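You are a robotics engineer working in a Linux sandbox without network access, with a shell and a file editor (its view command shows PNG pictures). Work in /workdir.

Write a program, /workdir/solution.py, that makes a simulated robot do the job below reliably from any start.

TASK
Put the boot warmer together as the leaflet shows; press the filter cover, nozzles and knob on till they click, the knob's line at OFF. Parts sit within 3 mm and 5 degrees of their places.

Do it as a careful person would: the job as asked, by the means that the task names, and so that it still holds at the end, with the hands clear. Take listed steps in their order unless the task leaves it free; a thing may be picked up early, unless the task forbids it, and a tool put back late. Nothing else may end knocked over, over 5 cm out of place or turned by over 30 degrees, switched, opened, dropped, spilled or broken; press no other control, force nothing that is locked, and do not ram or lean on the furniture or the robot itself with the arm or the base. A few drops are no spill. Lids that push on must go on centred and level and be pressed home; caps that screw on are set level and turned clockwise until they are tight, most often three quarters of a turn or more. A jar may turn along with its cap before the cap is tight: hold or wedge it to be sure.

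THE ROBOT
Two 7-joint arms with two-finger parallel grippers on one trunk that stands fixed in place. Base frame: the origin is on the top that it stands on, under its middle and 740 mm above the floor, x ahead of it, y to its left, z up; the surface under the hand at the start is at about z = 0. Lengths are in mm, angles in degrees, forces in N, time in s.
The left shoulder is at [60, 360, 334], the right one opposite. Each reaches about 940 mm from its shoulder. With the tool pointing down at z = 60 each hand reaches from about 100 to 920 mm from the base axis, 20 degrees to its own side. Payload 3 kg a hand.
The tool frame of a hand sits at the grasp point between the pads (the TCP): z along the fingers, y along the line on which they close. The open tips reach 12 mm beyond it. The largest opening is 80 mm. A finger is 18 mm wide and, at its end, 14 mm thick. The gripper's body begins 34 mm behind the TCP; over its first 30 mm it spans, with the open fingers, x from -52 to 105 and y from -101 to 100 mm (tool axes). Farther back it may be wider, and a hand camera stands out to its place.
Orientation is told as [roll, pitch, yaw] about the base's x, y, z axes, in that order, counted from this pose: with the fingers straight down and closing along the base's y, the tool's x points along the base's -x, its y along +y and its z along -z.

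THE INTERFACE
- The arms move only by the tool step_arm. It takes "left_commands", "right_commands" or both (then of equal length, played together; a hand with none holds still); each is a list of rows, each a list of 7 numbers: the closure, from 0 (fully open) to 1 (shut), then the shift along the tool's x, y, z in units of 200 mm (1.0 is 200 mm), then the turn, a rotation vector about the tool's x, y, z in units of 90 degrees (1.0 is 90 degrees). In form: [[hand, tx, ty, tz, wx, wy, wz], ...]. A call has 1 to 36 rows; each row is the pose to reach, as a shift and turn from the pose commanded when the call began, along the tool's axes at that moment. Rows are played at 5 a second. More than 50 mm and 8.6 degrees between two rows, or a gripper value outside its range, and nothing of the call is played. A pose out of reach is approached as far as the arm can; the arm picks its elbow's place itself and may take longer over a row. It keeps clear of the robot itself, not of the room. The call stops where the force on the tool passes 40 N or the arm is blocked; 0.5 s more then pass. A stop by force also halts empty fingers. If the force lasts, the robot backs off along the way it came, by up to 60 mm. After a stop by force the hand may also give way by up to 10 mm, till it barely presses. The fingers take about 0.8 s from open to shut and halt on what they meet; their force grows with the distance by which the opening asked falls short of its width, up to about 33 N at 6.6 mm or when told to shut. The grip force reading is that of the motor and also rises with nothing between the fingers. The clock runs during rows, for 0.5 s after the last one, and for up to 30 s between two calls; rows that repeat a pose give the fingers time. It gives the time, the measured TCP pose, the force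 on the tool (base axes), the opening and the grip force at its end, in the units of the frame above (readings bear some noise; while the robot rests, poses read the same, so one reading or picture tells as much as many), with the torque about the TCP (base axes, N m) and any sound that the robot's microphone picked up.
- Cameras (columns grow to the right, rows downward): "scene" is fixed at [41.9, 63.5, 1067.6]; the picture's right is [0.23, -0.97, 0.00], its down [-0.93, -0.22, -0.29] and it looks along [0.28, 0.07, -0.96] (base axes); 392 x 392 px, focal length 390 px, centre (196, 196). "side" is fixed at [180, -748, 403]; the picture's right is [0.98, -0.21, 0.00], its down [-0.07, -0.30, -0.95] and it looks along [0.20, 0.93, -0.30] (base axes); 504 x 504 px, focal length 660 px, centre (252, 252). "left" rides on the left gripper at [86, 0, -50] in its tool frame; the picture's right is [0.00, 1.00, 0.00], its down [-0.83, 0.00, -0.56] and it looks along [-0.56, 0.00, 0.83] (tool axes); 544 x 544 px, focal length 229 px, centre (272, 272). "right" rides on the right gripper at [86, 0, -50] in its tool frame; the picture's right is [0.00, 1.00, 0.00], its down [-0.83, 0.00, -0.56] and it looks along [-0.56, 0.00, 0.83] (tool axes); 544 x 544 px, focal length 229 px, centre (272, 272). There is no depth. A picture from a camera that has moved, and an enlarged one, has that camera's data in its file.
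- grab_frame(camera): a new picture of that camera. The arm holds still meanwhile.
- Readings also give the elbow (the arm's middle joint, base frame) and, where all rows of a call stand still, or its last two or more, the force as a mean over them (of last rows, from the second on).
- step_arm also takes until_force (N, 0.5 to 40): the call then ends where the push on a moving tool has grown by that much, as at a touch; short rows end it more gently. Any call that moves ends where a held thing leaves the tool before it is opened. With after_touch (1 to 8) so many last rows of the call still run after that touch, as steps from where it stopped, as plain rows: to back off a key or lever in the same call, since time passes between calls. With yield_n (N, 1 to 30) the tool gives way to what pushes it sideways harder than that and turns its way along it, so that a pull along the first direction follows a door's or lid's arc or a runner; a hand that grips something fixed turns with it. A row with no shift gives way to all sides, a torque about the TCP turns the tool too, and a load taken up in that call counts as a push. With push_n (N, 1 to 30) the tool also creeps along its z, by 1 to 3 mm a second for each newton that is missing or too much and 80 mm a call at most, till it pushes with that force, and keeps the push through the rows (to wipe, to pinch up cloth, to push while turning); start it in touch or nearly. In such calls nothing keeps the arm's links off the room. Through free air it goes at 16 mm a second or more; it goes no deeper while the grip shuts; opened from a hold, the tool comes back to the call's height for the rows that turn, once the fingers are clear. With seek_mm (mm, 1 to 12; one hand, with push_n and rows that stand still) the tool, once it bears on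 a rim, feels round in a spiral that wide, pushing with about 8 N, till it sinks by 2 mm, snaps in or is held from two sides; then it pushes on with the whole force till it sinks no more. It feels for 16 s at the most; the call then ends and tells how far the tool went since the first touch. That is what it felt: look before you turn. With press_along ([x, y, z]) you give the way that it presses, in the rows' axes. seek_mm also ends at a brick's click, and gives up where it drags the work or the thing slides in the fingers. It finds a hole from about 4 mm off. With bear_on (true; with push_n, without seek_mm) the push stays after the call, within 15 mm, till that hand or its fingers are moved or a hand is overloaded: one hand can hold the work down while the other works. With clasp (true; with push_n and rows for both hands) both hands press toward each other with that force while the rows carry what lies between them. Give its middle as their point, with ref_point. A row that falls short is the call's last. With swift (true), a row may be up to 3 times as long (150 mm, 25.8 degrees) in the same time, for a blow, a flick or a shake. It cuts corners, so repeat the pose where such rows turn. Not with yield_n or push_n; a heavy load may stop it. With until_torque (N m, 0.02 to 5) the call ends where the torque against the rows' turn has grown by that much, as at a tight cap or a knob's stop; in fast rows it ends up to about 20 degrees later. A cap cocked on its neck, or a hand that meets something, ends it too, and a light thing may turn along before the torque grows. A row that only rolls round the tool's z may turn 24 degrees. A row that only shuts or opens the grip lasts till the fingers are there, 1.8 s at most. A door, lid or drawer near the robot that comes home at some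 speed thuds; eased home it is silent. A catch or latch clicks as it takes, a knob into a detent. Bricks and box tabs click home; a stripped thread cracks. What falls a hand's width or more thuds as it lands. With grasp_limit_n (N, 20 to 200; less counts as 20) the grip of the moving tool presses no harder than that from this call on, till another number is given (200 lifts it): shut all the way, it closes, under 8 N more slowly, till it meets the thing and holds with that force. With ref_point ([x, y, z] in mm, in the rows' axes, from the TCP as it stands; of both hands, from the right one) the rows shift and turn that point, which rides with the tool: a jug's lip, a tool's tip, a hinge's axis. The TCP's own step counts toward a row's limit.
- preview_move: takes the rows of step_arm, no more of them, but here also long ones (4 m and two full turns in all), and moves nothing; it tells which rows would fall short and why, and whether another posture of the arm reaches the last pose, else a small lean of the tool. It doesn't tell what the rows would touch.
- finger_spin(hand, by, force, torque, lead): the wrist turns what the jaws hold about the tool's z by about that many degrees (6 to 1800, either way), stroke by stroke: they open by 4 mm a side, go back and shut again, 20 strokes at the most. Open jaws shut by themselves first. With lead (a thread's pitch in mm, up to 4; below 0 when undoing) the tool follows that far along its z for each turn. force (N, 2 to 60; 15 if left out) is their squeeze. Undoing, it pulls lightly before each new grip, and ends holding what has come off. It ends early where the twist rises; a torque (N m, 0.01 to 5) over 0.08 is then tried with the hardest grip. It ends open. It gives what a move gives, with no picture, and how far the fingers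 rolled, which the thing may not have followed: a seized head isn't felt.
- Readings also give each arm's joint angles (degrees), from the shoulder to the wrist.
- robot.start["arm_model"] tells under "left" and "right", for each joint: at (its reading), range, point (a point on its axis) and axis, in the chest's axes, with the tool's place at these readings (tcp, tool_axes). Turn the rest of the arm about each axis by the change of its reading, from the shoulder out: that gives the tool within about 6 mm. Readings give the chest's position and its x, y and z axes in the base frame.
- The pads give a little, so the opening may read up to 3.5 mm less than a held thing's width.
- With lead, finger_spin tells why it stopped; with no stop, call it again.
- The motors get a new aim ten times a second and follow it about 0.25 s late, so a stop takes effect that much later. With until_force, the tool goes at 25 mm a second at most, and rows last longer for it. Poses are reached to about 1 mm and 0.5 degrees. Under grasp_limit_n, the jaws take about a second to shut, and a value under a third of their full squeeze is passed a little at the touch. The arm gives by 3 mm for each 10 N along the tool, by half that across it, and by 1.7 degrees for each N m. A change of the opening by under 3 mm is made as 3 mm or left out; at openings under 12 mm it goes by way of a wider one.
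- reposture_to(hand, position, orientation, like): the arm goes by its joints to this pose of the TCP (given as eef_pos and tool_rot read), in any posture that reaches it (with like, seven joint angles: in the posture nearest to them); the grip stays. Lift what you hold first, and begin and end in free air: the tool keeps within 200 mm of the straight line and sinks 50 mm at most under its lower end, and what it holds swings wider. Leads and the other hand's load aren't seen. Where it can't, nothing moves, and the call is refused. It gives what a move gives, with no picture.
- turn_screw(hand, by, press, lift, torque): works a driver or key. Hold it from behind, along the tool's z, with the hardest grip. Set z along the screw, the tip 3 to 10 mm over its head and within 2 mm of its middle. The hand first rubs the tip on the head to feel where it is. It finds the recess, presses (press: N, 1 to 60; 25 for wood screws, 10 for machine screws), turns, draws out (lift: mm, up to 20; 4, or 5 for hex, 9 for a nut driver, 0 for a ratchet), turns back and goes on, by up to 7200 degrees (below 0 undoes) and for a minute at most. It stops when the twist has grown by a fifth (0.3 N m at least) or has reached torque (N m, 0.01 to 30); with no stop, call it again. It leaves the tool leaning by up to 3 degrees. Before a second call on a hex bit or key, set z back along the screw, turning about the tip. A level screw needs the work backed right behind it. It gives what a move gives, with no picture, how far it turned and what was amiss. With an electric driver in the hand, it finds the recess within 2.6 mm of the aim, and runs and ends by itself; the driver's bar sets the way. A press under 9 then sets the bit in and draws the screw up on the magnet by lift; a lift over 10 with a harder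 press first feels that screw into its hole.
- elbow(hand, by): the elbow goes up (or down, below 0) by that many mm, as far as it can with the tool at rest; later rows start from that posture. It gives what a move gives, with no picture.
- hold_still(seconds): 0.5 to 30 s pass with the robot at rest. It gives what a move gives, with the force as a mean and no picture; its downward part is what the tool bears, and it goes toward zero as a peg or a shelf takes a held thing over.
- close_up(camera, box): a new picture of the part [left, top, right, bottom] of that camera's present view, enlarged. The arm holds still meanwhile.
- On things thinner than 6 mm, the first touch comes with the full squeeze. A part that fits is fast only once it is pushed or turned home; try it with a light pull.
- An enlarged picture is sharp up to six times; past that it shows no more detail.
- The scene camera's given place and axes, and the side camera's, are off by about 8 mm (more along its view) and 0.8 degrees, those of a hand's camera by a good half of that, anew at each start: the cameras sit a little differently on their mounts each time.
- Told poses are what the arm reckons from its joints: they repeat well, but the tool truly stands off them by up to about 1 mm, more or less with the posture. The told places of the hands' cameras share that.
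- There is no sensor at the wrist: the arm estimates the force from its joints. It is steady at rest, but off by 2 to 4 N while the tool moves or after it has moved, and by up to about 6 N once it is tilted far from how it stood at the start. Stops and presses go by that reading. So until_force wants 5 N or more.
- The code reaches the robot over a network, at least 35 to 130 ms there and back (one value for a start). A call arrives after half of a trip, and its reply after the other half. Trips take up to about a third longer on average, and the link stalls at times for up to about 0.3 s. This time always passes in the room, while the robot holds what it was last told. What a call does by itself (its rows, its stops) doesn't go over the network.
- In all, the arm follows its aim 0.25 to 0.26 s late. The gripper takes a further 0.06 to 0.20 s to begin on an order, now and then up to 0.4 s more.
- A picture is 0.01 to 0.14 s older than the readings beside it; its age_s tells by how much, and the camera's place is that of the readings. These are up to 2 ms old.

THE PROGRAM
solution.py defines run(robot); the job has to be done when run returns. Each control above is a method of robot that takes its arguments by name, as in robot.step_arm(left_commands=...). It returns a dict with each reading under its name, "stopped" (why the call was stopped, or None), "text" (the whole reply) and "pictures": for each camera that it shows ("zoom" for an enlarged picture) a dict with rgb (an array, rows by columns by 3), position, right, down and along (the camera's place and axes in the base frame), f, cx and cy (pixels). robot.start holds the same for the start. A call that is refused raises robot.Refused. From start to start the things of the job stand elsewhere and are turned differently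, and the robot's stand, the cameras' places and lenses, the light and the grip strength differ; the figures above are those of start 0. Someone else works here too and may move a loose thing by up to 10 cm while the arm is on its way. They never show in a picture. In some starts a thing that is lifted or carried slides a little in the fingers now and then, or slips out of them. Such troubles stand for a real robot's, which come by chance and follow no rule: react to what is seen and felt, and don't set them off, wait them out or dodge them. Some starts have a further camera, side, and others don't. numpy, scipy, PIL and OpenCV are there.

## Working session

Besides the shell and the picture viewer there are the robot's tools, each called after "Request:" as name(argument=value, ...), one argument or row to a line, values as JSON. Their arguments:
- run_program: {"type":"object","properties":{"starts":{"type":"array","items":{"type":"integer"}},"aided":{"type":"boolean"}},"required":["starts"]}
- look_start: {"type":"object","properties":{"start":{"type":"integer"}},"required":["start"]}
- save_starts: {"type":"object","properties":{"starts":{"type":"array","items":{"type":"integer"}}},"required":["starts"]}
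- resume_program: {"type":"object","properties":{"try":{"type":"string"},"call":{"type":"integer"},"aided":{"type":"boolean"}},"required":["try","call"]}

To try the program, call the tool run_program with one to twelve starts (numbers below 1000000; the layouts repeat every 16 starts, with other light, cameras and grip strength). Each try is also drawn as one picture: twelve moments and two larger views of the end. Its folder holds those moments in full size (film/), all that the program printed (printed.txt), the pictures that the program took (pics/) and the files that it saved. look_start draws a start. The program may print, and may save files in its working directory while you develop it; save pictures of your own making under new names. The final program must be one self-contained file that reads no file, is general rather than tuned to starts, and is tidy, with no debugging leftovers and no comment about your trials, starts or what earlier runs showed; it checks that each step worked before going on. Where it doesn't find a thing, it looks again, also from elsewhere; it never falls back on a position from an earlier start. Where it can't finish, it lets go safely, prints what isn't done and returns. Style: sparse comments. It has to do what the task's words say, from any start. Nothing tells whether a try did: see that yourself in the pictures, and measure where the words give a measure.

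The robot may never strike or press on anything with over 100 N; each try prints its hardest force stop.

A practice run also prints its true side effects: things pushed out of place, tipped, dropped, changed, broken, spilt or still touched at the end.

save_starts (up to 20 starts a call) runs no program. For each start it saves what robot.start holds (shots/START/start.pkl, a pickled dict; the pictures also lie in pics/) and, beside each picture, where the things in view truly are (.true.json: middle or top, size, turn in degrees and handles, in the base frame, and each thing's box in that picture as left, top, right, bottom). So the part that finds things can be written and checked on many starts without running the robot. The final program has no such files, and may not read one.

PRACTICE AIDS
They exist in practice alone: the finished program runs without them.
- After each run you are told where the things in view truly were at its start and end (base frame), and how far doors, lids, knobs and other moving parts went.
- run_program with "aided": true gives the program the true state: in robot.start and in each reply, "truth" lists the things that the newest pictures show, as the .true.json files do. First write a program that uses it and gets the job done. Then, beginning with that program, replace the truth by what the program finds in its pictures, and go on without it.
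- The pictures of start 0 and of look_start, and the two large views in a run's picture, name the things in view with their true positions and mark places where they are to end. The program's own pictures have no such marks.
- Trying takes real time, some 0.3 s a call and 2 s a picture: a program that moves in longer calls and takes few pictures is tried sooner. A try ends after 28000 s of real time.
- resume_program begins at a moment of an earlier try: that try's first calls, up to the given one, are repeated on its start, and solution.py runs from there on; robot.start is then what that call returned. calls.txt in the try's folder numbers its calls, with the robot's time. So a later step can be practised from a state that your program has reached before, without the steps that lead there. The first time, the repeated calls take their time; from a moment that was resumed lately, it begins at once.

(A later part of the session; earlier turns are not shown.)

```bash
cd /workdir && cat src/a_geometry.py src/b_arm.py src/c_things.py
```

```text
"""Assembles the boot warmer in the leaflet's order, with both arms and their hand cameras."""
import contextlib
import copy
import functools
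import itertools

import cv2
import numpy as np
from scipy.ndimage import gaussian_filter1d, map_coordinates, uniform_filter
from scipy.sparse.csgraph import dijkstra
from scipy.spatial.transform import Rotation

X, Y, Z = np.eye(3)
TOOL_DOWN = np.diag([-1.0, 1.0, -1.0])
HANDS = ("left", "right")


# ---------------------------------------------------------------- geometry

def unit(v):
    v = np.asarray(v, float)
    return v / np.maximum(np.linalg.norm(v, axis=-1, keepdims=True), 1e-9)


def turn(axis, degrees):
    return Rotation.from_rotvec(np.multiply.outer(degrees, axis), degrees=True).as_matrix()


def pose(p=(0, 0, 0), R=np.eye(3)):
    T = np.eye(4)
    T[:3, :3], T[:3, 3] = R, p
    return T


def shifted(T, by):
    T = T.copy()
    T[..., :3, 3] += by
    return T


def place(T, points):
    return np.asarray(points, float) @ np.swapaxes(T[..., :3, :3], -1, -2) + T[..., None, :3, 3]


def gap_between(A, B):
    angle = Rotation.from_matrix(A[:3, :3].T @ B[:3, :3]).magnitude()
    return np.linalg.norm(A[:3, 3] - B[:3, 3]), np.degrees(angle)


def ring(r, z, n=36):
    a = np.arange(n) * 2 * np.pi / n
    return np.stack([r * np.cos(a), r * np.sin(a), np.full(n, float(z))], 1)


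def corners(low, high):
    return np.array(list(itertools.product(*zip(low, high))), float)


def skin(low, high, spacing):
    """Points over the surface of a box."""
    axes = [np.linspace(a, b, max(2, int(np.ceil((b - a) / spacing)) + 1)) for a, b in zip(low, high)]
    grid = np.stack(np.meshgrid(*axes), -1).reshape(-1, 3)
    return grid[((grid == low) | (grid == high)).any(1)]


class Solid:
    """A box, or a cylinder along its own z."""

    def __init__(self, low, high, round_=False, T=np.eye(4)):
        self.low, self.high, self.round = np.array(low, float), np.array(high, float), round_
        self.T, self.half = T, (self.high - self.low) / 2
        self.R = T[:3, :3]
        self.centre = T[:3, 3] + self.R @ (self.low + self.half)
        self.reach = np.linalg.norm(self.half)

    def at(self, T):
        return Solid(self.low, self.high, self.round, T @ self.T)

    def distance(self, points):
        p = (points - self.centre) @ self.R
        if self.round:
            d = np.stack([np.hypot(p[..., 0], p[..., 1]) - self.half[0], abs(p[..., 2]) - self.half[2]], -1)
        else:
            d = abs(p) - self.half
        return np.linalg.norm(np.maximum(d, 0), axis=-1) + np.minimum(d.max(-1), 0)

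    def entry(self, eye, rays, grow=0.0):
        """At which multiple of each ray from the eye the solid begins; infinite where it is missed."""
        o, d = (eye - self.centre) @ self.R, rays @ self.R
        d = np.where(abs(d) < 1e-9, 1e-9, d)
        half = self.half + grow
        t = np.stack([(-half - o) / d, (half - o) / d])
        enter, leave = t.min(0).max(-1), t.max(0).min(-1)
        if self.round:
            a, b = d[..., 0] ** 2 + d[..., 1] ** 2, d[..., :2] @ o[:2]
            root = np.sqrt(np.maximum(b * b - a * (o[:2] @ o[:2] - half[0] ** 2), 0))
            enter, leave = np.maximum(enter, (-b - root) / a), np.minimum(leave, (-b + root) / a)
        return np.where((enter < leave) & (leave > 0), enter, np.inf)


def cylinder(r, z0, z1, x=0.0, y=0.0):
    return Solid((x - r, y - r, z0), (x + r, y + r, z1), True)


# ---------------------------------------------------------------- the arms' shape and kinematics

PALM = [Solid((-23, -101, -62), (23, 101, -33)), Solid((-32, -104, -104), (32, 104, -62)),
        Solid((-53, -24, -82), (-25, 24, -41)), Solid((72, -15, -83), (110, 15, -46)),
        Solid((30, -7, -110), (80, 7, -68)), Solid((-45, -100, -158), (45, 90, -104))]
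PALM_POINTS = np.vstack([skin(s.low, s.high, 14 if s.high[2] > -50 else 22) for s in PALM])


def fingers(gap):
    sections = [(-6, 12, 0, 14, 9), (-16, -6, 6, 20, 10), (-34, -16, 11, 26, 11)]
    return [Solid((-w, min(s * (gap / 2 + a), s * (gap / 2 + b)), z0), (w, max(s * (gap / 2 + a), s * (gap / 2 + b)), z1))
            for z0, z1, a, b, w in sections for s in (-1, 1)]


def finger_points(gap):
    return np.vstack([skin(s.low, s.high, 9.5) for s in fingers(gap)])


class Chain:
    """Kinematics of one arm, for whole batches of postures, and spheres that cover its links."""

    def __init__(self, model, chest):
        self.rest = np.array(model["at"], float)
        self.low, self.high = np.array(model["range"], float).T
        self.points = place(chest, model["point"])
        self.axes = unit(np.array(model["axis"]) @ chest[:3, :3].T)
        tool = Rotation.from_matrix(np.array(model["tool_axes"]).T).as_matrix()
        self.tool = chest @ pose(model["tcp"], tool)
        self.shoulder = self.points[0]
        cross = np.cross(np.eye(3), self.axes[:, None])
        self.skew, self.skew2 = cross, cross @ cross
        self.cover_links()

    def cover_links(self):
        shoulder, upper, elbow, wrist, flange = self.points[[0, 2, 3, 4, 6]]
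        a2, a4, a6 = self.axes[[1, 3, 5]]
        up = unit(upper - shoulder)
        fore = self.axes[4] * np.sign(self.axes[4] @ (wrist - elbow))
        down = self.tool[:3, 2]
        neck = flange - down * ((flange - wrist) @ down)
        rods = [(0, shoulder - 200 * Z, shoulder, 60, 5), (1, shoulder - 72 * a2, shoulder + 72 * a2, 60, 4),
                (1, shoulder - 70 * Z - 35 * a2, shoulder - 70 * Z - 35 * a2, 62, 1),
                (2, shoulder + 70 * up + 35 * a2, shoulder + 260 * up, 62, 5),
                (3, elbow - 55 * a4, elbow + 55 * a4, 60, 3), (3, upper - 50 * up, elbow, 58, 3),
                (4, elbow, wrist - 300 * fore, 60, 3), (5, wrist - 280 * fore, wrist - 215 * fore, 60, 3),
                (5, wrist - 170 * fore + 55 * a6, wrist - 50 * fore + 85 * a6, 40, 5),
                (5, wrist + 5 * a6, wrist + 82 * a6, 52, 3), (6, wrist, neck, 54, 3),
                (6, neck - 35 * down, neck + 62 * down, 50, 4)]
        self.link = np.concatenate([[rod[0]] * rod[4] for rod in rods])
        self.balls = np.vstack([np.linspace(a, b, n) for _, a, b, _, n in rods])
        self.radii = np.concatenate([[float(rod[3])] * rod[4] for rod in rods])
        hand = [(0, y, z, 40) for y in (-72, -25, 25, 72) for z in (-68, -122)]
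        hand += [(91, 0, -64, 26), (55, 0, -85, 20), (-38, 0, -62, 30), (0, -42, -10, 28), (0, 42, -10, 28)]
        hand = np.array(hand, float)
        self.link = np.concatenate([self.link, [7] * len(hand)])
        self.balls = np.vstack([self.balls, place(self.tool, hand[:, :3])])
        self.radii = np.concatenate([self.radii, hand[:, 3]])

    def motions(self, q):
        """How each link has moved from rest: [..., 8, 4, 4]."""
        angle = np.radians(q - self.rest)[..., None, None]
        R = np.eye(3) + np.sin(angle) * self.skew + (1 - np.cos(angle)) * self.skew2
        step = np.zeros(R.shape[:-2] + (4, 4))
        step[..., :3, :3], step[..., 3, 3] = R, 1
        step[..., :3, 3] = self.points - (R @ self.points[..., None])[..., 0]
        out = [np.broadcast_to(np.eye(4), step.shape[:-3] + (4, 4))]
        for j in range(7):
            out.append(out[-1] @ step[..., j, :, :])
        return np.stack(out, -3)

    def forward(self, q):
        return self.motions(q)[..., 7, :, :] @ self.tool

    def spheres(self, q):
        M = self.motions(q)[..., self.link, :, :]
        return (M[..., :3, :3] @ self.balls[..., None])[..., 0] + M[..., :3, 3]

    def solve(self, T, q, rounds=40, margin=3.0):
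        """Moves the postures q [n, 7] by the least that brings the tool to T; also tells which arrived."""
        q, T = np.array(q, float), np.broadcast_to(T, (len(q), 4, 4))
        arrived, busy = np.zeros(len(q), bool), np.arange(len(q))
        for _ in range(rounds):
            M = self.motions(q[busy])
            now = M[:, 7] @ self.tool
            spin = Rotation.from_matrix(T[busy, :3, :3] @ now[:, :3, :3].transpose(0, 2, 1)).as_rotvec()
            error = np.hstack([(T[busy, :3, 3] - now[:, :3, 3]) / 300, spin])
            done = np.linalg.norm(error, axis=1) < 1e-3
            arrived[busy[done]] = True
            busy, M, now, error = busy[~done], M[~done, :7], now[~done], error[~done]
            if not len(busy):
                break
            axes = (M[..., :3, :3] @ self.axes[..., None])[..., 0]
            points = (M[..., :3, :3] @ self.points[..., None])[..., 0] + M[..., :3, 3]
            Jt = np.concatenate([np.cross(axes, now[:, None, :3, 3] - points) / 300, axes], -1)
            stuck = (q[busy] <= self.low + margin) | (q[busy] >= self.high - margin)
            Jt = Jt * np.where(stuck, 0.3, 1.0)[..., None]
            step = Jt @ np.linalg.solve(Jt.transpose(0, 2, 1) @ Jt + 2e-3 * np.eye(6), error[..., None])
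            step = np.degrees(step[..., 0]) * np.where(stuck, 0.3, 1.0)
            step /= np.maximum(abs(step).max(1, keepdims=True) / 25, 1)
            q[busy] = np.clip(q[busy] + step, self.low + margin, self.high - margin)
        return q, arrived


# ---------------------------------------------------------------- the things on the table

class Kind:
    """The shape of a sort of thing. Its frame has the origin under its middle and z up, as it is fitted."""

    def __init__(self, name, colour, pieces, solids, grips=(), spins=1, soft=False, marks=(), signs=()):
        self.name, self.colour, self.solids, self.soft = name, colour, solids, soft
        self.pieces = pieces    # convex sets of points that together give its outline
        self.grips = grips      # where the pads may take it: a height on its axis, and how far the tips pass that
        self.spins = spins      # how many turns about z fit its place equally well
        self.marks = marks      # edges on it: a colour (None for light), points, ways into that colour, and normals
        self.signs = signs      # such edges that tell which way up it is
        points = np.vstack(pieces)
        self.size = points.max(0) - points.min(0)
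        self.height = self.size[2]
        self.middle = (points.max(0) + points.min(0)) / 2
        self.round = solids[0].round
        self.shell = np.vstack([np.vstack([ring(s.half[0], z, 10) for z in np.linspace(0, self.height, 3 + int(self.height / 20))])
                                if s.round else skin(s.low, s.high, 20) for s in solids[:1]])

    def width_at(self, z):
        return max(np.ptp(piece[:, 0]) for piece in self.pieces if piece[:, 2].min() <= z <= piece[:, 2].max())

    def resting(self, R):
        """The pose in which it lies on z = 0 over the origin, turned by R."""
        points = np.vstack(self.pieces) @ R.T
        middle = R @ self.middle
        return pose((-middle[0], -middle[1], -points[:, 2].min()), R)

    def level(self, R):
        """The attitude nearest to R in which it can rest on a flat top."""
        up = R[2]
        ways = [Z, -Z, unit(up * (1, 1, 0))] if self.round else [Z, -Z, X, -X, Y, -Y]
        return R @ Rotation.align_vectors([up], [max(ways, key=up.dot)])[0].as_matrix()

    def flips(self):
        """Motions that leave its outline about the same."""
        spins = (0, 180) if self.round else (0, 90, 180, 270)
        return [pose(self.middle, turn(Y, spin)) @ pose(-self.middle) for spin in spins]


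def turned(name, colour, *profiles, **more):
    pieces = [np.vstack([ring(r, z, 48) for r, z in profile]) for profile in profiles]
    points = np.vstack(pieces)
    return Kind(name, colour, pieces, [cylinder(points[:, 0].max(), 0, points[:, 2].max())], **more)


def circles(radii, z, face, width=1.0):
    """Round edges on an end face, light outside of them or, with a radius below 0, inside."""
    out = ring(1, 0, 96)
    points = np.vstack([abs(r) * out + z * Z for r in radii])
    return None, points, np.vstack([np.sign(r) * width * out for r in radii]), 0 * points + face


def stripes():
    points = np.array([(x, y, z) for x in range(-12, 13, 4) for y in (-9, 9) for z in np.linspace(4.45, 23.55, 10)])
    return None, points, np.resize([-Z, Z], points.shape), np.sign(points * Y)


def tube(name, colour, h):
    out = ring(1, 0, 48)
    band = [("teal", 16 * out + z * Z, 0 * out + way, out) for z, way in ((25, Z), (29, -Z))]
    return turned(name, colour, [(14.5, 0), (16, 1.5), (16, h - 1.5), (14.5, h)], spins=24, signs=band,
                  marks=[circles([BORE], h, Z), circles([BORE], 0, -Z), *band],
                  grips=((h - 19, 9), (h - 12, 4), (h / 2, 9), (h / 2, 4)))


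def base_rims():
    points, ways = [], []
    collars = [(xy, r, z) for xy in SOCKETS for r, z in ((-20.9, 86), (16.4, 84.4))]
    for xy, r, z in collars + [(WELL, 23.1, 75.5), (WELL, -25.9, 75.5), (SHAFT, -2.3, 73.3)]:
        way = ring(1, 0, 48 if abs(r) > 5 else 16)
        points.append(abs(r) * way + (*xy, z))
        ways.append(np.sign(r) * way)
    for xy, (a, b, sign), side in itertools.product(SLOTS, ((20.7, 9.7, 1), (24.4, 13.4, -1)), (-1, 1)):
        for way, middle, along, count in ((Y, b * Y, 0.85 * a * X, 14), (X, a * X, 0.7 * b * Y, 7)):
            points.append((*xy, 78) + side * middle + np.linspace(-along, along, count))
            ways.append(np.tile(sign * side * way, (count, 1)))
    return None, np.vstack(points), np.vstack(ways), 0 * np.vstack(ways) + Z


BORE = 13.6
FILTER = turned("air filter", "blue", [(21.5, 0), (22.5, 1), (22.5, 23), (21.5, 24)],
                grips=((20, 4.5), (12, 8), (12, 3)), spins=24, soft=True)
COVER = turned("filter cover", "white", [(29.5, 0), (29.5, 28)], grips=((18, 9), (22, 5), (14, 2)), spins=24,
               signs=[circles([-4.6, 7.9, -11.1, 14.4, -17.5, 20.6], 28, Z)])
KNOB = turned("timer knob", "red", [(15, 0), (15, 18.5), (13.5, 20)], grips=((14, 9), (16, 5), (10, 7), (10, 2)),
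              signs=[circles([4], 0, -Z, 2)])
NOZZLE = turned("nozzle", "teal", [(20, 0), (20, 14)],
                [(20, 14), (22, 17), (22, 28), (17.5, 38), (15, 40), (0.5, 42)],
                grips=((22.5, 9), (24.5, 4.5), (22.5, 2), (7, 5), (4, 2)), spins=24)
LONG_TUBE, SHORT_TUBE = tube("long tube", "dark", 160), tube("short tube", "white", 100)
CARTRIDGE = Kind("charcoal cartridge", "orange", [corners((-20, -9, 0), (20, 9, 42))],
                 [Solid((-20, -9, 0), (20, 9, 42))], grips=((32, 9), (37, 5), (21, 5), (21, 1)), spins=2,
                 signs=[stripes()])
TUBES = (LONG_TUBE, SHORT_TUBE)
KIT = {FILTER: 1, COVER: 1, CARTRIDGE: 2, KNOB: 1, LONG_TUBE: 2, SHORT_TUBE: 2, NOZZLE: 4}

DECK = 60.0
SOCKETS = [(x, 42.0) for x in (-135.0, -45.0, 45.0, 135.0)]
SLOTS = [(-72.0, -40.0), (72.0, -40.0)]
WELL, SHAFT = (0.0, -40.0), (132.0, -40.0)
BASE = Kind("warmer base", "dark",
            [np.vstack([ring(r, z, 16) + (x, y, 0) for x in (-160, 160) for y in (-75, 75) for r, z in ((1, 0), (5, 3), (5, 57), (4, 59), (2, 60))])]
            + [np.vstack([ring(21, z) + (*xy, 0) for z in (DECK, 86)]) for xy in SOCKETS],
            [Solid((-165, -80, 0), (165, 80, DECK)), cylinder(26, DECK, 76, *WELL), cylinder(3, DECK, 74, *SHAFT)]
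            + [cylinder(21, DECK, 86, *xy) for xy in SOCKETS]
            + [Solid((x - 24.5, y - 13.5, DECK), (x + 24.5, y + 13.5, 78)) for x, y in SLOTS], marks=[base_rims()])
COLLAR = turned("socket", "dark", [(21, 0), (21, 26)], grips=((14, 9),))
BOARD = Kind("peg board", "brown", [corners((-62.5, -62.5, 0), (62.5, 62.5, 16))],
             [Solid((-62.5, -62.5, 0), (62.5, 62.5, 16))]
             + [cylinder(12, 16, 36, x, y) for x in (-35, 35) for y in (-35, 35)])
LEAN = pose(R=turn(X, -28))
LEAFLET = Kind("leaflet", "white", [place(LEAN, corners((-210, 0, 0), (210, 1, 300)))],
               [Solid((-210, 0, 0), (210, 60, 300), T=LEAN), Solid((-212, 5, 0), (212, 192, 3))])

TABLE = Solid((-400, -1500, -100), (1200, 1500, 0))
FIXTURES = [TABLE, Solid((735, -1500, 0), (900, 1500, 1500)), cylinder(46, 0, 105),
            Solid((-100, -30, 90), (62, 30, 135)), Solid((-250, -25, 135), (22, 25, 1100))]
UNSEEN = [Solid((-60, -1500, 0), (735, 1500, 180)), Solid((420, -1500, 0), (735, 1500, 285))]


class Thing:
    def __init__(self, kind, T):
        self.kind, self.T, self.fitted = kind, T, False

    @property
    def solids(self):
        return [s.at(self.T) for s in self.kind.solids]

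    @property
    def middle(self):
        return place(self.T, self.kind.middle)[0]

    @property
    def upright(self):
        return self.T[2, 2] > 0.9

    @property
    def tumbled(self):
        """Whether it has to be turned over before a hand can fit it."""
        return not self.upright and self.kind not in TUBES


class Step:
    """One part of the leaflet: where it goes on the base, and how far it slides to get there."""

    def __init__(self, kind, xy, z, depth, clicks=False):
        self.kind, self.seat, self.depth, self.clicks = kind, pose((*xy, z)), depth, clicks
        self.tried, self.part = False, None


def leaflet_steps():
    tubes = [LONG_TUBE, LONG_TUBE, SHORT_TUBE, SHORT_TUBE]
    return ([Step(FILTER, WELL, 62, 14), Step(COVER, WELL, 62, 24, True)]
            + [Step(CARTRIDGE, xy, 62, 16) for xy in SLOTS] + [Step(KNOB, SHAFT, 63, 11, True)]
            + [Step(kind, xy, 62, 24) for kind, xy in zip(tubes, SOCKETS)]
            + [Step(NOZZLE, xy, 48 + kind.height, 14, True) for kind, xy in zip(tubes[::-1], SOCKETS[::-1])])
```

```bash
cd /workdir && cat src/d_plan.py
```

```text
# ---------------------------------------------------------------- planning

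FAR = 60.0
PLAY = 14.0         # the jaws open this much wider than the part
STAND_OFF = 55.0    # the hand looks from this far above before it goes for a part
HOVER = 28.0        # a part is looked at this far above the rim that takes it
SLIDE, SLIDE_TURN = 46.0, 15.0      # the base may be slid and turned this far to make room for a hand
SWINGS = (0, -22, 22, -45, 45, -70, 70)
PARKED = {"left": np.array([40, -55, 0, 80, 0, 115, -45.0]), "right": np.array([0, -55, 0, 80, 0, 115, -45.0])}


def other_hand(hand):
    return HANDS[hand == "left"]


def cheapest(choices):
    return min(filter(None, choices), key=lambda choice: choice.cost, default=None)


def room(points, solids, radii=0.0):
    """The least distance from each set of points [n, m, 3] to the solids."""
    centre = points.mean(1)
    spread = (np.linalg.norm(points - centre[:, None], axis=2) + radii).max(1)
    least = np.full(len(points), FAR)
    for solid in solids:
        near = solid.distance(centre) < spread + FAR
        if near.any():
            least[near] = np.minimum(least[near], (solid.distance(points[near]) - radii).min(1))
    return least


def sphere_gaps(a, ra, b, rb):
    square = (a * a).sum(-1)[..., None] + (b * b).sum(-1)[..., None, :] - 2 * a @ np.swapaxes(b, -1, -2)
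    return np.sqrt(np.maximum(square, 0)) - np.asarray(ra)[..., None] - rb


def hand_room(T, gap, solids):
    """Spare distance around the hand at the poses T."""
    return np.minimum(room(place(T, PALM_POINTS), solids) - 4, room(place(T, finger_points(gap)), solids) - 1.5)


def dragged(T, handle, shift):
    """Where the base comes to lie when a point of it is drawn along: its friction lets it turn as it slides."""
    step, gyration = shift * (1, 1, 0) / 6, 99.0 ** 2
    for count in range(6):
        lever = (handle + count * step - T[:3, 3]) * (1, 1, 0)
        move = (gyration * step + lever * (lever @ step)) / (gyration + lever @ lever)
        T = pose(T[:3, 3] + move, turn(Z, np.degrees(np.cross(lever, move)[2] / gyration)) @ T[:3, :3])
    return T


class Grasp:
    """The tool's pose in the frame of a part: spun round its axis, then tilted about the closing line."""

    def __init__(self, kind, grip, spin, tilt):
        R = turn(Z, spin) @ TOOL_DOWN @ turn(Y, tilt)
        self.T = pose(grip[0] * Z - (12 - grip[1]) * R[:, 2], R)
        self.grip, self.spin, self.tilt = grip, spin, tilt
        self.width = kind.width_at(grip[0]) if kind.round else abs(R[:, 1]) @ kind.size
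        self.gap = min(self.width + PLAY, 79.0)

    def as_held(self, grip, spin):
        """This grasp as it has turned out, spun on round the part's axis."""
        grasp = copy.copy(self)
        grasp.T, grasp.spin = pose(R=turn(Z, spin)) @ np.linalg.inv(grip), self.spin + spin
        return grasp


@functools.lru_cache(None)
def grasp_families(kind):
    """Grasps that differ only in their spin, with a handicap for each family; the best come first."""
    families = []
    tilts = [*range(-165, 181, 15), -7.5, 7.5, 22.5, 37.5, 52.5, 67.5]
    for (rank, grip), tilt in itertools.product(enumerate(kind.grips), tilts):
        if kind.width_at(grip[0]) < kind.size[0] and abs(tilt) < 135:
            continue    # a narrow foot can only be held from below
        for offset in (0,) if kind.round else (0, 90):
            grasps = [Grasp(kind, grip, spin, tilt) for spin in range(offset, 360, 15 if kind.round else 180)]
            if room(place(grasps[0].T[None], PALM_POINTS), kind.solids)[0] > 4:
                poor_view = 4 * (tilt < -15) + (tilt < 0) + 2 * (45 < tilt < 75)
                families.append((abs(tilt) / 15 + poor_view + 2 * rank + offset / 30 + 3 * (tilt % 15 > 0), grasps))
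    return sorted(families, key=lambda family: family[0])


class Option:
    """A way for one hand to be at a part: its posture there, and the one above from which it comes."""

    def __init__(self, hand, grasp, q, q_above, cost):
        self.hand, self.grasp, self.q, self.q_above, self.cost = hand, grasp, q, q_above, cost


class Transfer:
    def __init__(self, part, goal, pick, put, cost, tip=np.eye(4)):
        self.part, self.goal, self.pick, self.put, self.cost = part, goal, pick, put, cost
        self.tip = tip          # of a part that is being turned over: how it leans at the goal when it is let go
        self.spin = pose(R=turn(Z, put.grasp.spin - pick.grasp.spin)) @ tip if put else None
        self.stroke = None      # of a tube that serves as a rake: the part that it pushes on from the goal, and how far


class Planner:
    def __init__(self, start):
        chest = pose(start["chest position"], np.array(start["chest axes"]).T)
        self.chains = {h: Chain(start["arm_model"][h], chest) for h in HANDS}
        self.q = {h: np.array(start[h + "_joint angles"], float) for h in HANDS}
        self.things = []
        self.base = self.home = None
        self.unseen = list(UNSEEN)
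        self.bare_table = np.zeros((0, 3))
        self.shunned = []       # hands and poses of grasps that have gone wrong
        self.upset = False      # whether anything has fallen, so that parts may lie in any attitude
        self.stuck = []         # things for which the present search has found no move
        self.random = np.random.default_rng(0)
        self.fixtures = list(FIXTURES)
        self.trunk = np.array([(*chain.shoulder[:2], z) for chain in self.chains.values() for z in (30, 70, 110, 150)])
        for chain in self.chains.values():
            x, y = chain.shoulder[:2]
            self.fixtures += [cylinder(74, 0, 85, x, y), cylinder(64, 85, 140, x, y),
                              Solid((x - 155, y - 96, 0), (x + 5, y + 96, 95))]

    def obstacles(self, without=()):
        return self.fixtures + self.unseen + [s for t in self.things if t not in without for s in t.solids]

    def loose(self, kind=None):
        return [t for t in self.things if t.kind in KIT and not t.fitted and kind in (None, t.kind)]

    def arm_room(self, hand, q, solids, other_q=None, load=None):
        """Spare distance of the links from the room, from the other arm and from each other."""
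        chain, other = self.chains[hand], self.chains[other_hand(hand)]
        balls, radii, link = chain.spheres(q), chain.radii, chain.link
        moving = (link >= 2) & (link < 7)
        spare = room(balls[:, moving], solids, radii[moving]) - 6
        others = other.spheres(PARKED[other_hand(hand)] if other_q is None else other_q)
        spare = np.minimum(spare, sphere_gaps(balls, radii, others, other.radii).min((1, 2)) - 16)
        spare = np.minimum(spare, sphere_gaps(balls[:, link == 7], radii[link == 7], self.trunk, 102).min((1, 2)))
        for outer, inner in (((link >= 5) & (radii < 60), link <= 2),
                             (link == 7, (link <= 5) & (radii > 39) & (radii != 52))):
            gaps = sphere_gaps(balls[:, outer], radii[outer], balls[:, inner], radii[inner])
            spare = np.minimum(spare, gaps.min((1, 2)) - 4)
        if load is not None:
            points = place(chain.forward(q), load)
            own = sphere_gaps(points, 0.0, balls[:, link <= 5], radii[link <= 5]).min((1, 2))
            theirs = sphere_gaps(points, 0.0, others, other.radii).min((1, 2))
            spare = np.minimum.reduce([spare, own, theirs, room(points, solids)])
        return spare

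    def clearance(self, hand, q, gap, solids, other_q=None, load=None):
        spare = self.arm_room(hand, q, solids, other_q, load)
        return np.minimum(spare, hand_room(self.chains[hand].forward(q), gap, solids))

    def postures(self, hand, T):
        """Postures with the elbow swung this way and that for each pose in T, and which of them reach it."""
        chain, count = self.chains[hand], len(SWINGS)
        wrist = T[:, :3, 3] - 207 * T[:, :3, 2] - chain.shoulder
        sign = np.sign(chain.axes[0, 2])
        q = np.tile([(swing, 25, -swing, 125, swing / 2, 55, -45.0) for swing in SWINGS], (len(T), 1))
        q[:, 0] += np.repeat(sign * np.degrees(np.arctan2(wrist[:, 1], wrist[:, 0])), count)
        T = np.repeat(T, count, 0)
        local = np.einsum("nij,ni->nj", chain.forward(q)[:, :3, :3], T[:, :3, 0])
        q[:, 6] += sign * np.degrees(np.arctan2(local[:, 1], local[:, 0]))
        q, arrived = chain.solve(T, np.clip(q, chain.low + 8, chain.high - 8))
        return q.reshape(-1, count, 7), arrived.reshape(-1, count)

    def strain(self, hand, q):
        """How awkward the postures are, and how far from the present one."""
        chain = self.chains[hand]
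        edge = np.minimum(q - chain.low, chain.high - q)
        return ((np.maximum(16 - edge, 0) ** 2).sum(-1) / 50 + np.maximum(45 - q[..., 3], 0) / 5
                + (abs(q[..., 2]) + abs(q[..., 4])) / 70 + np.maximum(abs(q[..., 4]) - 100, 0) / 4
                + abs(q - self.q[hand]).max(-1) / 150)

    def reach(self, hand, T, handicap=0.0, gap=80.0):
        """The easiest clear posture for any of the poses T, or None."""
        solids = self.obstacles()
        q, ok = self.postures(hand, T)
        cost, q = (self.strain(hand, q) + np.reshape(handicap, (-1, 1)))[ok], q[ok]
        clear = self.clearance(hand, q, gap, solids) > 12 if len(q) else ok
        return q[clear][cost[clear].argmin()] if clear.any() else None

    def options(self, hand, kind, T_part, grasps, solids, rise=STAND_OFF):
        """The best way to come down on the part with each of the grasps."""
        chain, gap = self.chains[hand], grasps[0].gap
        T = T_part @ np.array([g.T for g in grasps])
        lean = np.degrees(np.arccos(np.clip(-T[:, 2, 2], -1, 1)))
        allowed = (lean < (92 if kind in TUBES else 62)) & (abs(T[:, 2, 1]) < (0.45 if kind.round else 0.72))
        for shunned_hand, T_shunned in self.shunned:
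            allowed &= (shunned_hand != hand) | (abs(T - T_shunned) * (60, 60, 60, 1) > 12).any((1, 2))
        keep, spare = np.flatnonzero(allowed), np.full(len(T), FAR)
        for part in (0, 0.35, 0.7, 1):
            if len(keep):
                near = [s for s in solids if s is not TABLE or part > 0]
                spare[keep] = np.minimum(spare[keep], hand_room(shifted(T[keep], part * rise * Z), gap, near))
                keep = keep[spare[keep] > 0]
        if len(keep):
            pinching = room(place(T[keep], finger_points(grasps[0].width)), solids)
            keep = keep[(hand_room(T[keep], gap, [TABLE]) > 0) & (pinching > -3)]
        if not len(keep):
            return []
        q, ok = self.postures(hand, T[keep])
        index, q = np.repeat(keep, q.shape[1])[ok.ravel()], q[ok]
        if not len(q):
            return []
        above, ok = chain.solve(shifted(T[index], rise * Z), q, 12)
        ok &= abs(above - q).max(1) < 0.35 * rise + 6
        links = np.minimum(self.arm_room(hand, q, solids), self.arm_room(hand, above, solids))
        lever = np.linalg.norm((T[index, :3, 3] - place(T_part, kind.middle))[:, :2], axis=1)
        cost = (np.maximum(self.strain(hand, q), self.strain(hand, above)) + np.maximum(24 - links, 0) / 5
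                + np.maximum(18 - spare[index], 0) / 3 + (lean[index] / 25) ** 1.5 + 20 * abs(T[index, 2, 1])
                + np.maximum(lever - 25, 0) / 2.5)
        best = {index[i]: Option(hand, grasps[index[i]], q[i], above[i], cost[i])
                for i in np.argsort(-cost) if ok[i] and links[i] > 0}
        return list(best.values())

    def transfer(self, part, goal, rise, spins, fitting=False, shift=None):
        """The cheapest way to take the part from where it is to the goal, and on by the shift; None if there is none."""
        kind, solids, best = part.kind, self.obstacles((part,)), None
        for handicap, grasps in grasp_families(kind):
            if best and handicap + 3 >= best.cost:
                break
            if fitting and not -15 <= grasps[0].tilt <= 90:
                continue
            for hand in HANDS:
                picks = self.options(hand, kind, part.T, grasps, solids)
                puts = self.options(hand, kind, goal, grasps, solids, rise) if picks else []
                puts = [put for put in puts if shift is None or self.glides(put, shift, solids)]
                for pick, put in itertools.product(picks, puts):
                    cost = handicap + pick.cost + put.cost + abs(pick.q - put.q).max() / 120
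                    if (put.grasp.spin - pick.grasp.spin) % (360 / spins) == 0 and (not best or cost < best.cost):
                        best = Transfer(part, goal, pick, put, cost)
        return best

    def in_the_way(self, part, T, rise=STAND_OFF, more=()):
        """The fewest loose things that keep the hands from the part at T; None if fixed ones do."""
        loose = [t for t in self.loose() if t is not part]
        solids, best, lowest = self.obstacles((part, *loose)) + list(more), None, np.inf
        for handicap, grasps in grasp_families(part.kind):
            if best == [] or handicap + 3 >= lowest:
                break
            for hand in HANDS:
                for option in self.options(hand, part.kind, T, grasps, solids, rise):
                    path = np.linspace(option.q, option.q_above, 4)
                    near = [t for t in loose if np.linalg.norm(t.middle - T[:3, 3]) < 330]
                    least = np.minimum(self.clearance(hand, path, option.grasp.gap, []), 0)
                    things = [t for t in near if (self.clearance(hand, path, option.grasp.gap, t.solids) < least).any()]
                    cost = handicap + option.cost + 8 * len(things)
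                    if cost < lowest:
                        best, lowest = things, cost
        return best

    def spots(self, part, avoid):
        """Bare places on the table where the part could wait, the roomiest first."""
        points = self.bare_table + 25 * Z
        spare = np.full(len(points), 125.0)
        for solid in self.obstacles((part,)):
            if solid is not TABLE:
                low = max(part.kind.height, solid.centre[2] + solid.half[2]) < 50
                spare = np.minimum(spare, solid.distance(points) * (1.8 if low else 1))
        away = np.linalg.norm((points - part.middle)[:, :2], axis=1)
        score = spare - 0.04 * away - 0.03 * abs(points[:, 0] - 400)
        for thing in avoid:
            score -= np.maximum(270 - np.linalg.norm(points - thing.middle, axis=1), 0)
        score[(spare < max(45, part.kind.size[0] + 5)) | (away < 50) & part.upright] = -np.inf
        while len(points) and np.isfinite(score.max()):
            best = score.argmax()
            yield self.bare_table[best]
            score[np.linalg.norm(points - points[best], axis=1) < 70] = -np.inf

    def set_aside(self, part, avoid):
        """A transfer that stands the part on a bare place away from the things to avoid, or gets it nearer to that."""
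        spots = list(itertools.islice(self.spots(part, avoid), 8))
        return self.stand_on(part, spots) or (None if part.upright else self.lay_aside(part, spots[:4]))
< truncated lines 271-285 >
...reak
        return cheapest(found)

    def lay_aside(self, part, spots):
        """A transfer that lays the lying part where it can be stood up from, or None."""
        before, solids = part.T, [solid for solid in self.obstacles((part,)) if solid is not TABLE]
        for spot in spots:
            found = []
            for yaw in range(0, 360, 45):
                part.T = goal = shifted(part.kind.resting(turn(Z, yaw) @ part.kind.level(before[:3, :3])), spot)
                onward = room(place(goal[None], part.kind.shell), solids)[0] > 25 and self.stand_on(part, [spot])
                part.T = before
                if transfer := onward and self.transfer(part, goal, STAND_OFF, 24):
                    transfer.cost += onward.cost
                    found.append(transfer)
            if found:
                return cheapest(found)
        return None

    def turn_over(self, part, spots):
        """A transfer that turns the part upright, or from its head on to its side: let go, it falls the last bit."""
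        kind, solids = part.kind, self.obstacles((part,))
        picks = [cheapest(self.options(hand, kind, part.T, grasps, solids)) for _, grasps in grasp_families(kind) for hand in HANDS]
        picks = sorted(filter(None, picks), key=lambda pick: pick.cost)
        for stance, spot in itertools.product((0, 90) if part.T[2, 2] < -0.5 else (0,), spots):
            best = None
            for short, pick in itertools.product((0, 0.25, 0.45, 0.65), picks):
                line = pick.grasp.T[:3, 1]
                toppling = np.degrees(np.arctan2(np.linalg.norm(np.cross(Z, line) * kind.size), kind.height))
                angle = stance + short * abs(stance - toppling)
                handicap = pick.cost + 12 * short + 0.7 * (9 - pick.grasp.grip[1])
                if not best or handicap + 2 < best.cost:
                    tip = kind.resting(turn(line, -np.copysign(angle, pick.grasp.tilt)))
                    if transfer := self.onward(part, pick, np.linalg.inv(pick.grasp.T), pose(spot), STAND_OFF, 24, tip):
                        transfer.cost += handicap
                        best = cheapest([best, transfer])
            if best:
                return best
        return None

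    def onward(self, part, pick, grip, goal, rise, spins, tip=np.eye(4)):
        """The cheapest way to bring the part to the goal as it now sits in the hand, or None."""
        grasps = [pick.grasp.as_held(grip @ np.linalg.inv(tip), spin) for spin in range(0, 360, 360 // spins)]
        puts = self.options(pick.hand, part.kind, goal, grasps, self.obstacles((part,)), rise)
        return cheapest(Transfer(part, goal, pick, put, put.cost, tip) for put in puts)

    def put_away(self, part, pick, grip):
        """A transfer that stands the held part on a bare place, or None."""
        spots = itertools.islice(self.spots(part, ()), 20)
        found = filter(None, (self.onward(part, pick, grip, pose(spot), STAND_OFF, 24) for spot in spots))
        return cheapest(itertools.islice(found, 3))

    def glides(self, option, shift, solids):
        """Whether the hand can go on along the shift, and rise at its end."""
        chain, q = self.chains[option.hand], np.array([option.q, option.q_above])
        for _ in range(4):
            q, ok = chain.solve(shifted(chain.forward(q), shift / 4), q, 12)
            if not ok.all() or self.clearance(option.hand, q, option.grasp.gap, solids).min() < 3:
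                return False
        return True

    def collar_grasp(self, collar, shift):
        """The best way to hold a socket's collar all the way along the shift, or None."""
        grasps, solids = grasp_families(COLLAR)[0][1], self.obstacles((self.base,))
        return cheapest(option for hand in HANDS for option in self.options(hand, COLLAR, collar.T, grasps, self.obstacles())
                        if self.glides(option, shift, solids))

    def slide_base(self, part, waiting):
        """A slide of the base that lets a hand get at the part, or the move that has to come before it."""
        base, before, slides = self.base, self.base.T, []

        def strikes(goal, solids):
            now, then = room(place(np.array([before, goal]), BASE.shell), solids)
            return then < min(now - 1, 8)

        for xy, angle in itertools.product(SOCKETS, (0, -15, 15, -35, 35, -60, 60, 180, -150, 150)):
            collar, longest = Thing(COLLAR, before @ pose((*xy, DECK))), {}
            for shift in np.outer(range(8, 80, 3), turn(Z, angle) @ X):
                goal = dragged(before, collar.T[:3, 3], shift)
                struck = [t for t in self.things if t is not base and not t.fitted and strikes(goal, t.solids)]
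                distance, spin = gap_between(goal, self.home)
                if (distance > SLIDE or spin > SLIDE_TURN or strikes(goal, self.unseen)
                        or any(t.kind not in KIT or t in waiting for t in struck)):
                    break
                gain = BASE.solids[0].at(goal).distance(part.middle) - 6 * len(struck)
                longest[len(struck)] = gain, collar, shift, goal, struck
            slides += longest.values()
        for gain, collar, shift, goal, struck in sorted(slides, key=lambda slide: -slide[0])[:10]:
            base.T = goal
            frees = self.in_the_way(part, part.T) is not None
            base.T = before
            if frees and struck:
                if transfer := self.make_way(struck[0], (*waiting, part)):
                    return transfer
            elif frees and (option := self.collar_grasp(collar, shift)):
                return Transfer(collar, shifted(collar.T, shift), option, None, option.cost)
        return None

    def openness(self, points):
        """How much room an upright hand has at each of the points, on average over its turns."""
        T = np.array([pose(point, turn(Z, spin) @ TOOL_DOWN) for point in points for spin in range(0, 360, 30)])
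        solids = self.obstacles(self.loose()) + [cylinder(118, 0, 250, *chain.shoulder[:2]) for chain in self.chains.values()]
        return np.minimum(room(place(T, PALM_POINTS), solids), 15).reshape(len(points), -1).mean(1)

    def strokes(self, part):
        """Pushes that bring the part into the open, the best first: their shift, their start, and what they would strike."""
        shifts = np.array([[length * turn(Z, angle) @ X for length in (35, 70, 105, 140)] for angle in range(0, 360, 15)])
        gains = np.array([self.openness(part.middle + row) for row in shifts]) - 0.06 * np.linalg.norm(shifts, axis=2)
        fixed, done = [solid for solid in self.obstacles(self.loose()) if solid is not TABLE], set()
        for index in np.argsort(-gains, axis=None)[:(gains > self.openness([part.middle]) + 1).sum()]:
            direction, length = np.unravel_index(index, gains.shape)
            way = unit(shifts[direction, length])
            shift, behind = shifts[direction, length] + 7 * way, part.middle - np.outer(range(20, 130), way)
            foot = behind[(part.solids[0].distance(behind) > 23).argmax()] * (1, 1, 0) + 4 * Z
            lane = np.linspace(0 * shift, shift, 9)[:, None]
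            pushed, pusher = place(part.T, part.kind.shell) + lane, SHORT_TUBE.shell + foot + lane

            def strikes(solids):
                spare = room(pushed, solids)
                return spare.min() < min(spare[0] - 1, 12) or room(pusher, solids).min() < 6

            if direction not in done and not strikes(fixed) and np.linalg.norm(self.trunk - foot, axis=1).min() > 110:
                done.add(direction)
                yield shift, pose(foot), [thing for thing in self.loose() if thing is not part and strikes(thing.solids)]

    def rake(self, part, waiting):
        """A stroke with a tube that pushes the part into the open, or the move that has to come before it."""
        tubes = [t for t in self.loose(LONG_TUBE) + self.loose(SHORT_TUBE) if t.upright and t is not part]
        tool = next((tube for tube in tubes if self.in_the_way(tube, tube.T) == []), None)
        blockers = []
        for shift, start, struck in itertools.islice(self.strokes(part), 8 if tool else 0):
            struck = [thing for thing in struck if thing is not tool]
            if transfer := not struck and self.transfer(tool, start, STAND_OFF, 24, shift=shift):
                transfer.stroke = part, shift
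                return transfer
            if not blockers and (near := self.in_the_way(tool, start)) is not None:
                blockers = struck + near
        return self.clear_away(blockers, (*waiting, part))

    def clear_away(self, things, waiting):
        return next(filter(None, (self.make_way(thing, waiting) for thing in things)), None)

    def make_way(self, part, waiting=()):
        """A move that frees the part: of the part itself, of a thing in its way, of the base, or of a rake."""
        if len(waiting) > 3 or part in waiting or part in self.stuck:
            return None
        blockers = self.in_the_way(part, part.T)
        if blockers is None:
            transfer = self.slide_base(part, waiting)
        else:
            transfer = self.clear_away(blockers, (*waiting, part)) or self.set_aside(part, waiting)
        transfer = transfer or self.rake(part, waiting)
        if not transfer:
            self.stuck.append(part)
        return transfer

    def next_transfer(self, step, seat):
        """What to move next for this step: its part to the seat, or something out of the way."""
        parts, rise, self.stuck = self.loose(step.kind), step.depth + HOVER, []
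        if step.kind in TUBES:
            fitted = Thing(step.kind, seat)
            for thing in self.loose():
                near = np.linalg.norm((thing.middle - fitted.middle)[:2]) < 260
                if near and self.in_the_way(thing, thing.T, more=fitted.solids) is None:
                    if thing in parts:
                        parts = [thing]
                    elif transfer := self.make_way(thing, (fitted,)):
                        return transfer
        return (cheapest(self.transfer(part, seat, rise, step.kind.spins, True) for part in parts if not part.tumbled)
                or self.clear_away(self.in_the_way(parts[0], seat, rise) or [], (Thing(step.kind, seat),))
                or self.clear_away(parts, ()))


class Router:
    """Finds postures that lead an arm to the goal along straight, clear lines of its joints."""

    def __init__(self, plan, hand, goal, gap, held=None, grip=None):
        self.chain, self.random, self.ends = plan.chains[hand], plan.random, np.array([plan.q[hand], goal])
        self.spare = functools.partial(plan.clearance, hand, gap=gap, solids=plan.obstacles((held,)),
                                       other_q=plan.q[other_hand(hand)], load=place(grip, held.kind.shell) if held else None)
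        self.end_room, self.end_tips = np.minimum(self.spare(self.ends), 18), self.chain.forward(self.ends)[:, :3, 3]

    def passable(self, a, b):
        """Whether the line keeps clear; close to the route's ends it may be as tight as they are."""
        path = self.chain.spheres(np.linspace(a, b, 5))
        q = np.linspace(a, b, 3 + int(np.linalg.norm(np.diff(path, axis=0), axis=2).sum(0).max() / 14))
        away = np.linalg.norm(self.chain.forward(q)[:, None, :3, 3] - self.end_tips, axis=2)
        return (self.spare(q) >= np.minimum(18, (self.end_room - 1.5 + 0.1 * np.maximum(away - 25, 0)).min(1))).all()

    def trail(self, q):
        """Small steps from the posture toward more room, and upward."""
        steps = [q]
        while len(steps) < 16:
            tips = shifted(np.tile(self.chain.forward(steps[-1]), (40, 1, 1)), self.random.normal(0, 10, (40, 3)))
            tips[:, :3, :3] = tips[:, :3, :3] @ turn(Z, self.random.normal(0, 4, 40))
            trials = self.chain.solve(tips, steps[-1] + self.random.normal(0, 3, (40, 7)), 3, 5)[0]
            ranked = trials[np.argsort(-np.minimum(self.spare(trials), 24) - 0.15 * tips[:, 2, 3])]
            steps.append(next((trial for trial in ranked[:8] if self.passable(steps[-1], trial)), steps[-1]))
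        return steps

    def detours(self, start, goal, scatter):
        """Clear postures over the line from start to goal."""
        chain = self.chain
        rises = np.tile([30.0, 70, 120, 190, 280], 6)
        seeds = start + np.repeat([0, 0, 0.35, 0.65, 1, 1], 5)[:, None] * (goal - start)
        seeds = np.clip(seeds + scatter * self.random.normal(0, 8, seeds.shape), chain.low + 5, chain.high - 5)
        moves = rises[:, None] * (Z + np.repeat([0, 0.6, 0, 0, 0.6, 0], 5)[:, None] * X)
        moves += scatter * self.random.normal(0, 0.2, moves.shape) * (rises[:, None] + 30)
        q = chain.solve(shifted(chain.forward(seeds), moves), seeds, 20, 5)[0]
        return q[self.spare(q) > min(18, self.end_room.min() + 4)]

    def link(self, start, goal):
        """The shortest passable way through ever more detours, with its ends; None if there is none."""
        nodes, verdicts = np.array([start, goal]), {}
        for scatter in (0, 1, 2, 2, 3):
            nodes = np.vstack([nodes, self.detours(start, goal, scatter)])
            tips = self.chain.forward(nodes)[:, :3, 3]
            length = (20 + abs(nodes[:, None] - nodes).max(2) + np.linalg.norm(tips[:, None] - tips, axis=2) / 8
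                      + (tips[:, None, 2] + tips[:, 2]) / 30)
            for _ in range(120):
                for (i, j), good in verdicts.items():
                    if not good:
                        length[i, j] = length[j, i] = np.inf
                total, before = dijkstra(length, indices=1, return_predecessors=True)
                if np.isinf(total[0]):
                    break
                path = [0]
                while path[-1] != 1:
                    path.append(before[path[-1]])
                for edge in zip(path, path[1:]):
                    if edge not in verdicts:
                        verdicts[edge] = self.passable(*nodes[list(edge)])
                    if not verdicts[edge]:
                        break
                else:
                    return list(nodes[path])
        return None

    def shortened(self, path):
        kept = [0]
        while kept[-1] < len(path) - 1:
            farther = range(len(path) - 1, kept[-1] + 1, -1)
            kept.append(next((j for j in farther if self.passable(path[kept[-1]], path[j])), kept[-1] + 1))
        return [path[j] for j in kept]

    def route(self):
        """The postures from the present one to the goal, or None."""
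        if path := list(self.ends) if self.passable(*self.ends) else self.link(*self.ends):
            return path
        for _ in range(4):
            out, back = map(self.trail, self.ends)
            if middle := self.link(out[-1], back[-1]):
                return self.shortened(out + middle[1:-1] + back[::-1])
        return None
```

```bash
cd /workdir && sed -n 266,290p src/d_plan.py; cat src/f_robot.py
```

```text
    def set_aside(self, part, avoid):
        """A transfer that stands the part on a bare place away from the things to avoid, or gets it nearer to that."""
        spots = list(itertools.islice(self.spots(part, avoid), 8))
        return self.stand_on(part, spots) or (None if part.upright else self.lay_aside(part, spots[:4]))

    def stand_on(self, part, spots):
        """A transfer that stands the part on one of the spots, or None."""
        if part.tumbled:
            return self.turn_over(part, spots)
        found = []
        for number, spot in enumerate(spots):
            for spin in (0,) if part.kind.round else (0, 60, 120):
                transfer = self.transfer(part, pose(spot, self.base.T[:3, :3] @ turn(Z, spin)), STAND_OFF, 24)
                if transfer:
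                    transfer.cost += 2 * number + spin / 60
                    found.append(transfer)
                    break
            if len(found) == 2:
                break
        return cheapest(found)

    def lay_aside(self, part, spots):
        """A transfer that lays the lying part where it can be stood up from, or None."""
        before, solids = part.T, [solid for solid in self.obstacles((part,)) if solid is not TABLE]
# ---------------------------------------------------------------- the robot's controls

class Trouble(Exception):
    """A step did not go as planned."""


class Refusal(Trouble):
    """A move could not be made."""


class Arms:
    def __init__(self, robot):
        self.robot, self.reading = robot, dict(robot.start)
        self.plan = Planner(robot.start)
        self.closure = dict.fromkeys(HANDS, 0.0)
        pictures = robot.start["pictures"]
        self.cameras = {hand: Camera(np.linalg.inv(self.tool(hand)) @ told_pose(pictures[hand])) for hand in HANDS}
        self.cameras["scene"] = Camera()
        self.full = {hand: pictures[hand] for hand in HANDS}
        self.held = self.holder = self.grip = None      # the part in a hand, that hand, and its pose in the tool's frame
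        self.clicked = False

    def call(self, control, **arguments):
        try:
            reply = getattr(self.robot, control)(**arguments)
        except self.robot.Refused as refusal:
            raise Refusal(f"{control} was refused: {refusal}") from None
        self.reading.update(reply)
        self.clicked |= "snap" in str(reply.get("heard"))
        for hand in HANDS:
            self.plan.q[hand] = np.array(self.reading[hand + "_joint angles"], float)
        if self.held and (self.gap(self.holder) < 10 or "left the tool" in str(reply.get("stopped"))):
            lost, self.held, self.plan.upset = self.held, None, True
            lost.T = shifted(lost.T, -lost.T[2, 3] * Z)
            raise Trouble(f"the {lost.kind.name} has slipped out of the hand")
        if self.held:
            self.held.T = self.tool(self.holder) @ self.grip
        return reply

    def hold(self, hand, part):
        """Notes that the part, as it now stands, goes with the hand."""
        self.held, self.holder, self.grip = part, hand, np.linalg.inv(self.tool(hand)) @ part.T

    def tool(self, hand):
        R = Rotation.from_euler("xyz", self.reading[hand + "_tool_rot"], degrees=True).as_matrix()
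        return pose(self.reading[hand + "_eef_pos"], R @ TOOL_DOWN)

    def gap(self, hand):
        return self.reading[hand + "_finger_gap"]

    def rows(self, hand, goal, stride=30.0, rest=0):
        T = self.tool(hand)
        shift = (goal[:3, 3] - T[:3, 3]) @ T[:3, :3]
        spin = Rotation.from_matrix(T[:3, :3].T @ goal[:3, :3]).as_rotvec(degrees=True)
        count = int(np.clip(np.ceil(max(np.linalg.norm(shift) / stride, np.linalg.norm(spin) / 6)), 1, 36 - rest))
        parts = np.minimum(np.arange(1, count + rest + 1) / count, 1)
        return {hand + "_commands": [[self.closure[hand], *map(float, np.r_[shift / 200, spin / 90] * k)] for k in parts]}

    def glide(self, hand, goal, stride=30.0, rest=0, **options):
        """Moves the tool along a straight line."""
        return self.call("step_arm", **self.rows(hand, goal, stride, rest), **options)

    def go(self, hand, goal, stride=30.0, rest=2, **options):
        """A glide that has to arrive."""
        reply = self.glide(hand, goal, stride, rest, **options)
        distance, angle = gap_between(self.tool(hand), goal)
        if reply["stopped"] or distance > 4 or angle > 3:
            raise Trouble(f"the {hand} hand did not arrive: {reply['stopped'] or 'it fell short'}")

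    def jaws(self, hand, gap, **options):
        self.closure[hand] = float(np.clip(1 - gap / 80, 0, 1))
        return self.glide(hand, self.tool(hand), rest=2, **options)

    def bear_down(self, hand, force, **options):
        """Pushes straight down with the force."""
        T = self.tool(hand)
        self.glide(hand, T, rest=8, push_n=force, press_along=(-Z @ T[:3, :3]).tolist(), **options)

    def swing(self, hand, q):
        """Moves the arm by its joints to a posture near by; False if it ends in another."""
        T = self.plan.chains[hand].forward(q)
        orientation = Rotation.from_matrix(T[:3, :3] @ TOOL_DOWN).as_euler("xyz", degrees=True)
        reply = self.call("reposture_to", hand=hand, position=T[:3, 3].tolist(), orientation=orientation.tolist(),
                          like=q.tolist())
        if reply["stopped"]:
            raise Trouble(f"the {hand} arm was stopped on its way: {reply['stopped']}")
        return not self.astray(hand, q)

    def astray(self, hand, q):
        chain = self.plan.chains[hand]
        return np.linalg.norm((chain.spheres(self.plan.q[hand]) - chain.spheres(q))[chain.link > 2], axis=1).max() > 25

    def travel(self, hand, goal):
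        """Takes the arm through free air to the posture."""
        for stride in (35, 30, 22, 15):
            route = Router(self.plan, hand, goal, self.gap(hand), self.held, self.grip).route()
            if route is None:
                break
            stops = [q for a, b in zip(route, route[1:])
                     for q in np.linspace(a, b, 2 + int(abs(a - b).max() / stride))[1:]]
            with contextlib.suppress(Refusal):
                if all(self.swing(hand, q) for q in stops):
                    return
        raise Refusal(f"no clear way for the {hand} arm")

    def park(self, hand):
        if self.astray(hand, PARKED[hand]):
            self.travel(hand, PARKED[hand])

    def screens(self, hand):
        own = [solid.at(self.tool(hand)) for solid in fingers(self.gap(hand)) + PALM[:2]] if hand in HANDS else []
        balls = [(ball, radius) for h, chain in self.plan.chains.items()
                 for ball, radius, link in zip(chain.spheres(self.plan.q[h]), chain.radii, chain.link)
                 if h != hand or link < 6]
        return own, np.array([(*ball, radius) for ball, radius in balls])

    def picture(self, hand, points=None, margin=6.0):
        """A picture of the hand's camera; with points, an enlarged one of the part that shows them."""
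        camera, screens = self.cameras[hand], self.screens(hand)
        if points is None:
            return View(self.call("grab_frame", camera=hand)["pictures"][hand], camera, *screens).balance()
        whole = View(self.full[hand], camera, *screens)
        whole.told = self.tool(hand) @ camera.mount
        pixels = np.clip(whole.project(points), 0, whole.size)
        low, high = pixels.min(0), pixels.max(0)
        half = np.clip((high - low).max() / 2 + margin, whole.size.min() / 12, whole.size.min() / 2)
        middle = np.clip((low + high) / 2, half, whole.size - half)
        box = np.r_[middle - half, middle + half].tolist()
        return View(self.call("close_up", camera=hand, box=box)["pictures"]["zoom"], camera, *screens)

    def aim(self, hand, eye, target, spins):
        """Brings the hand's camera to the eye point or near it, facing the target; False if it can't."""
        mount, shoulder = self.cameras[hand].mount, self.plan.chains[hand].shoulder
        gaze = mount[:3, :3] @ turn(X, 15) @ Z
        own = unit(Y - gaze * gaze[1])
        inward = unit((shoulder - eye) * (1, 1, 0)) * np.sign(np.linalg.norm((shoulder - eye)[:2]) - 400)
        poses, handicaps = [], []
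        for shift, (rank, spin) in itertools.product((0, 60, 130, 200), enumerate(spins)):
            at = eye + shift * inward
            ahead, across = unit(target - at), turn(Z, spin) @ Y
            across = unit(across - ahead * (across @ ahead))
            R = np.array([across, np.cross(ahead, across), ahead]).T @ np.array([own, np.cross(gaze, own), gaze])
            poses.append(pose(at - R @ mount[:3, 3], R))
            handicaps.append(shift / 15 + 0.4 * rank)
        q = self.plan.reach(hand, np.array(poses), handicaps)
        if q is None:
            return False
        self.park(other_hand(hand))
        try:
            self.travel(hand, q)
        except Refusal:
            return False
        self.call("hold_still", seconds=0.5)
        return True
```

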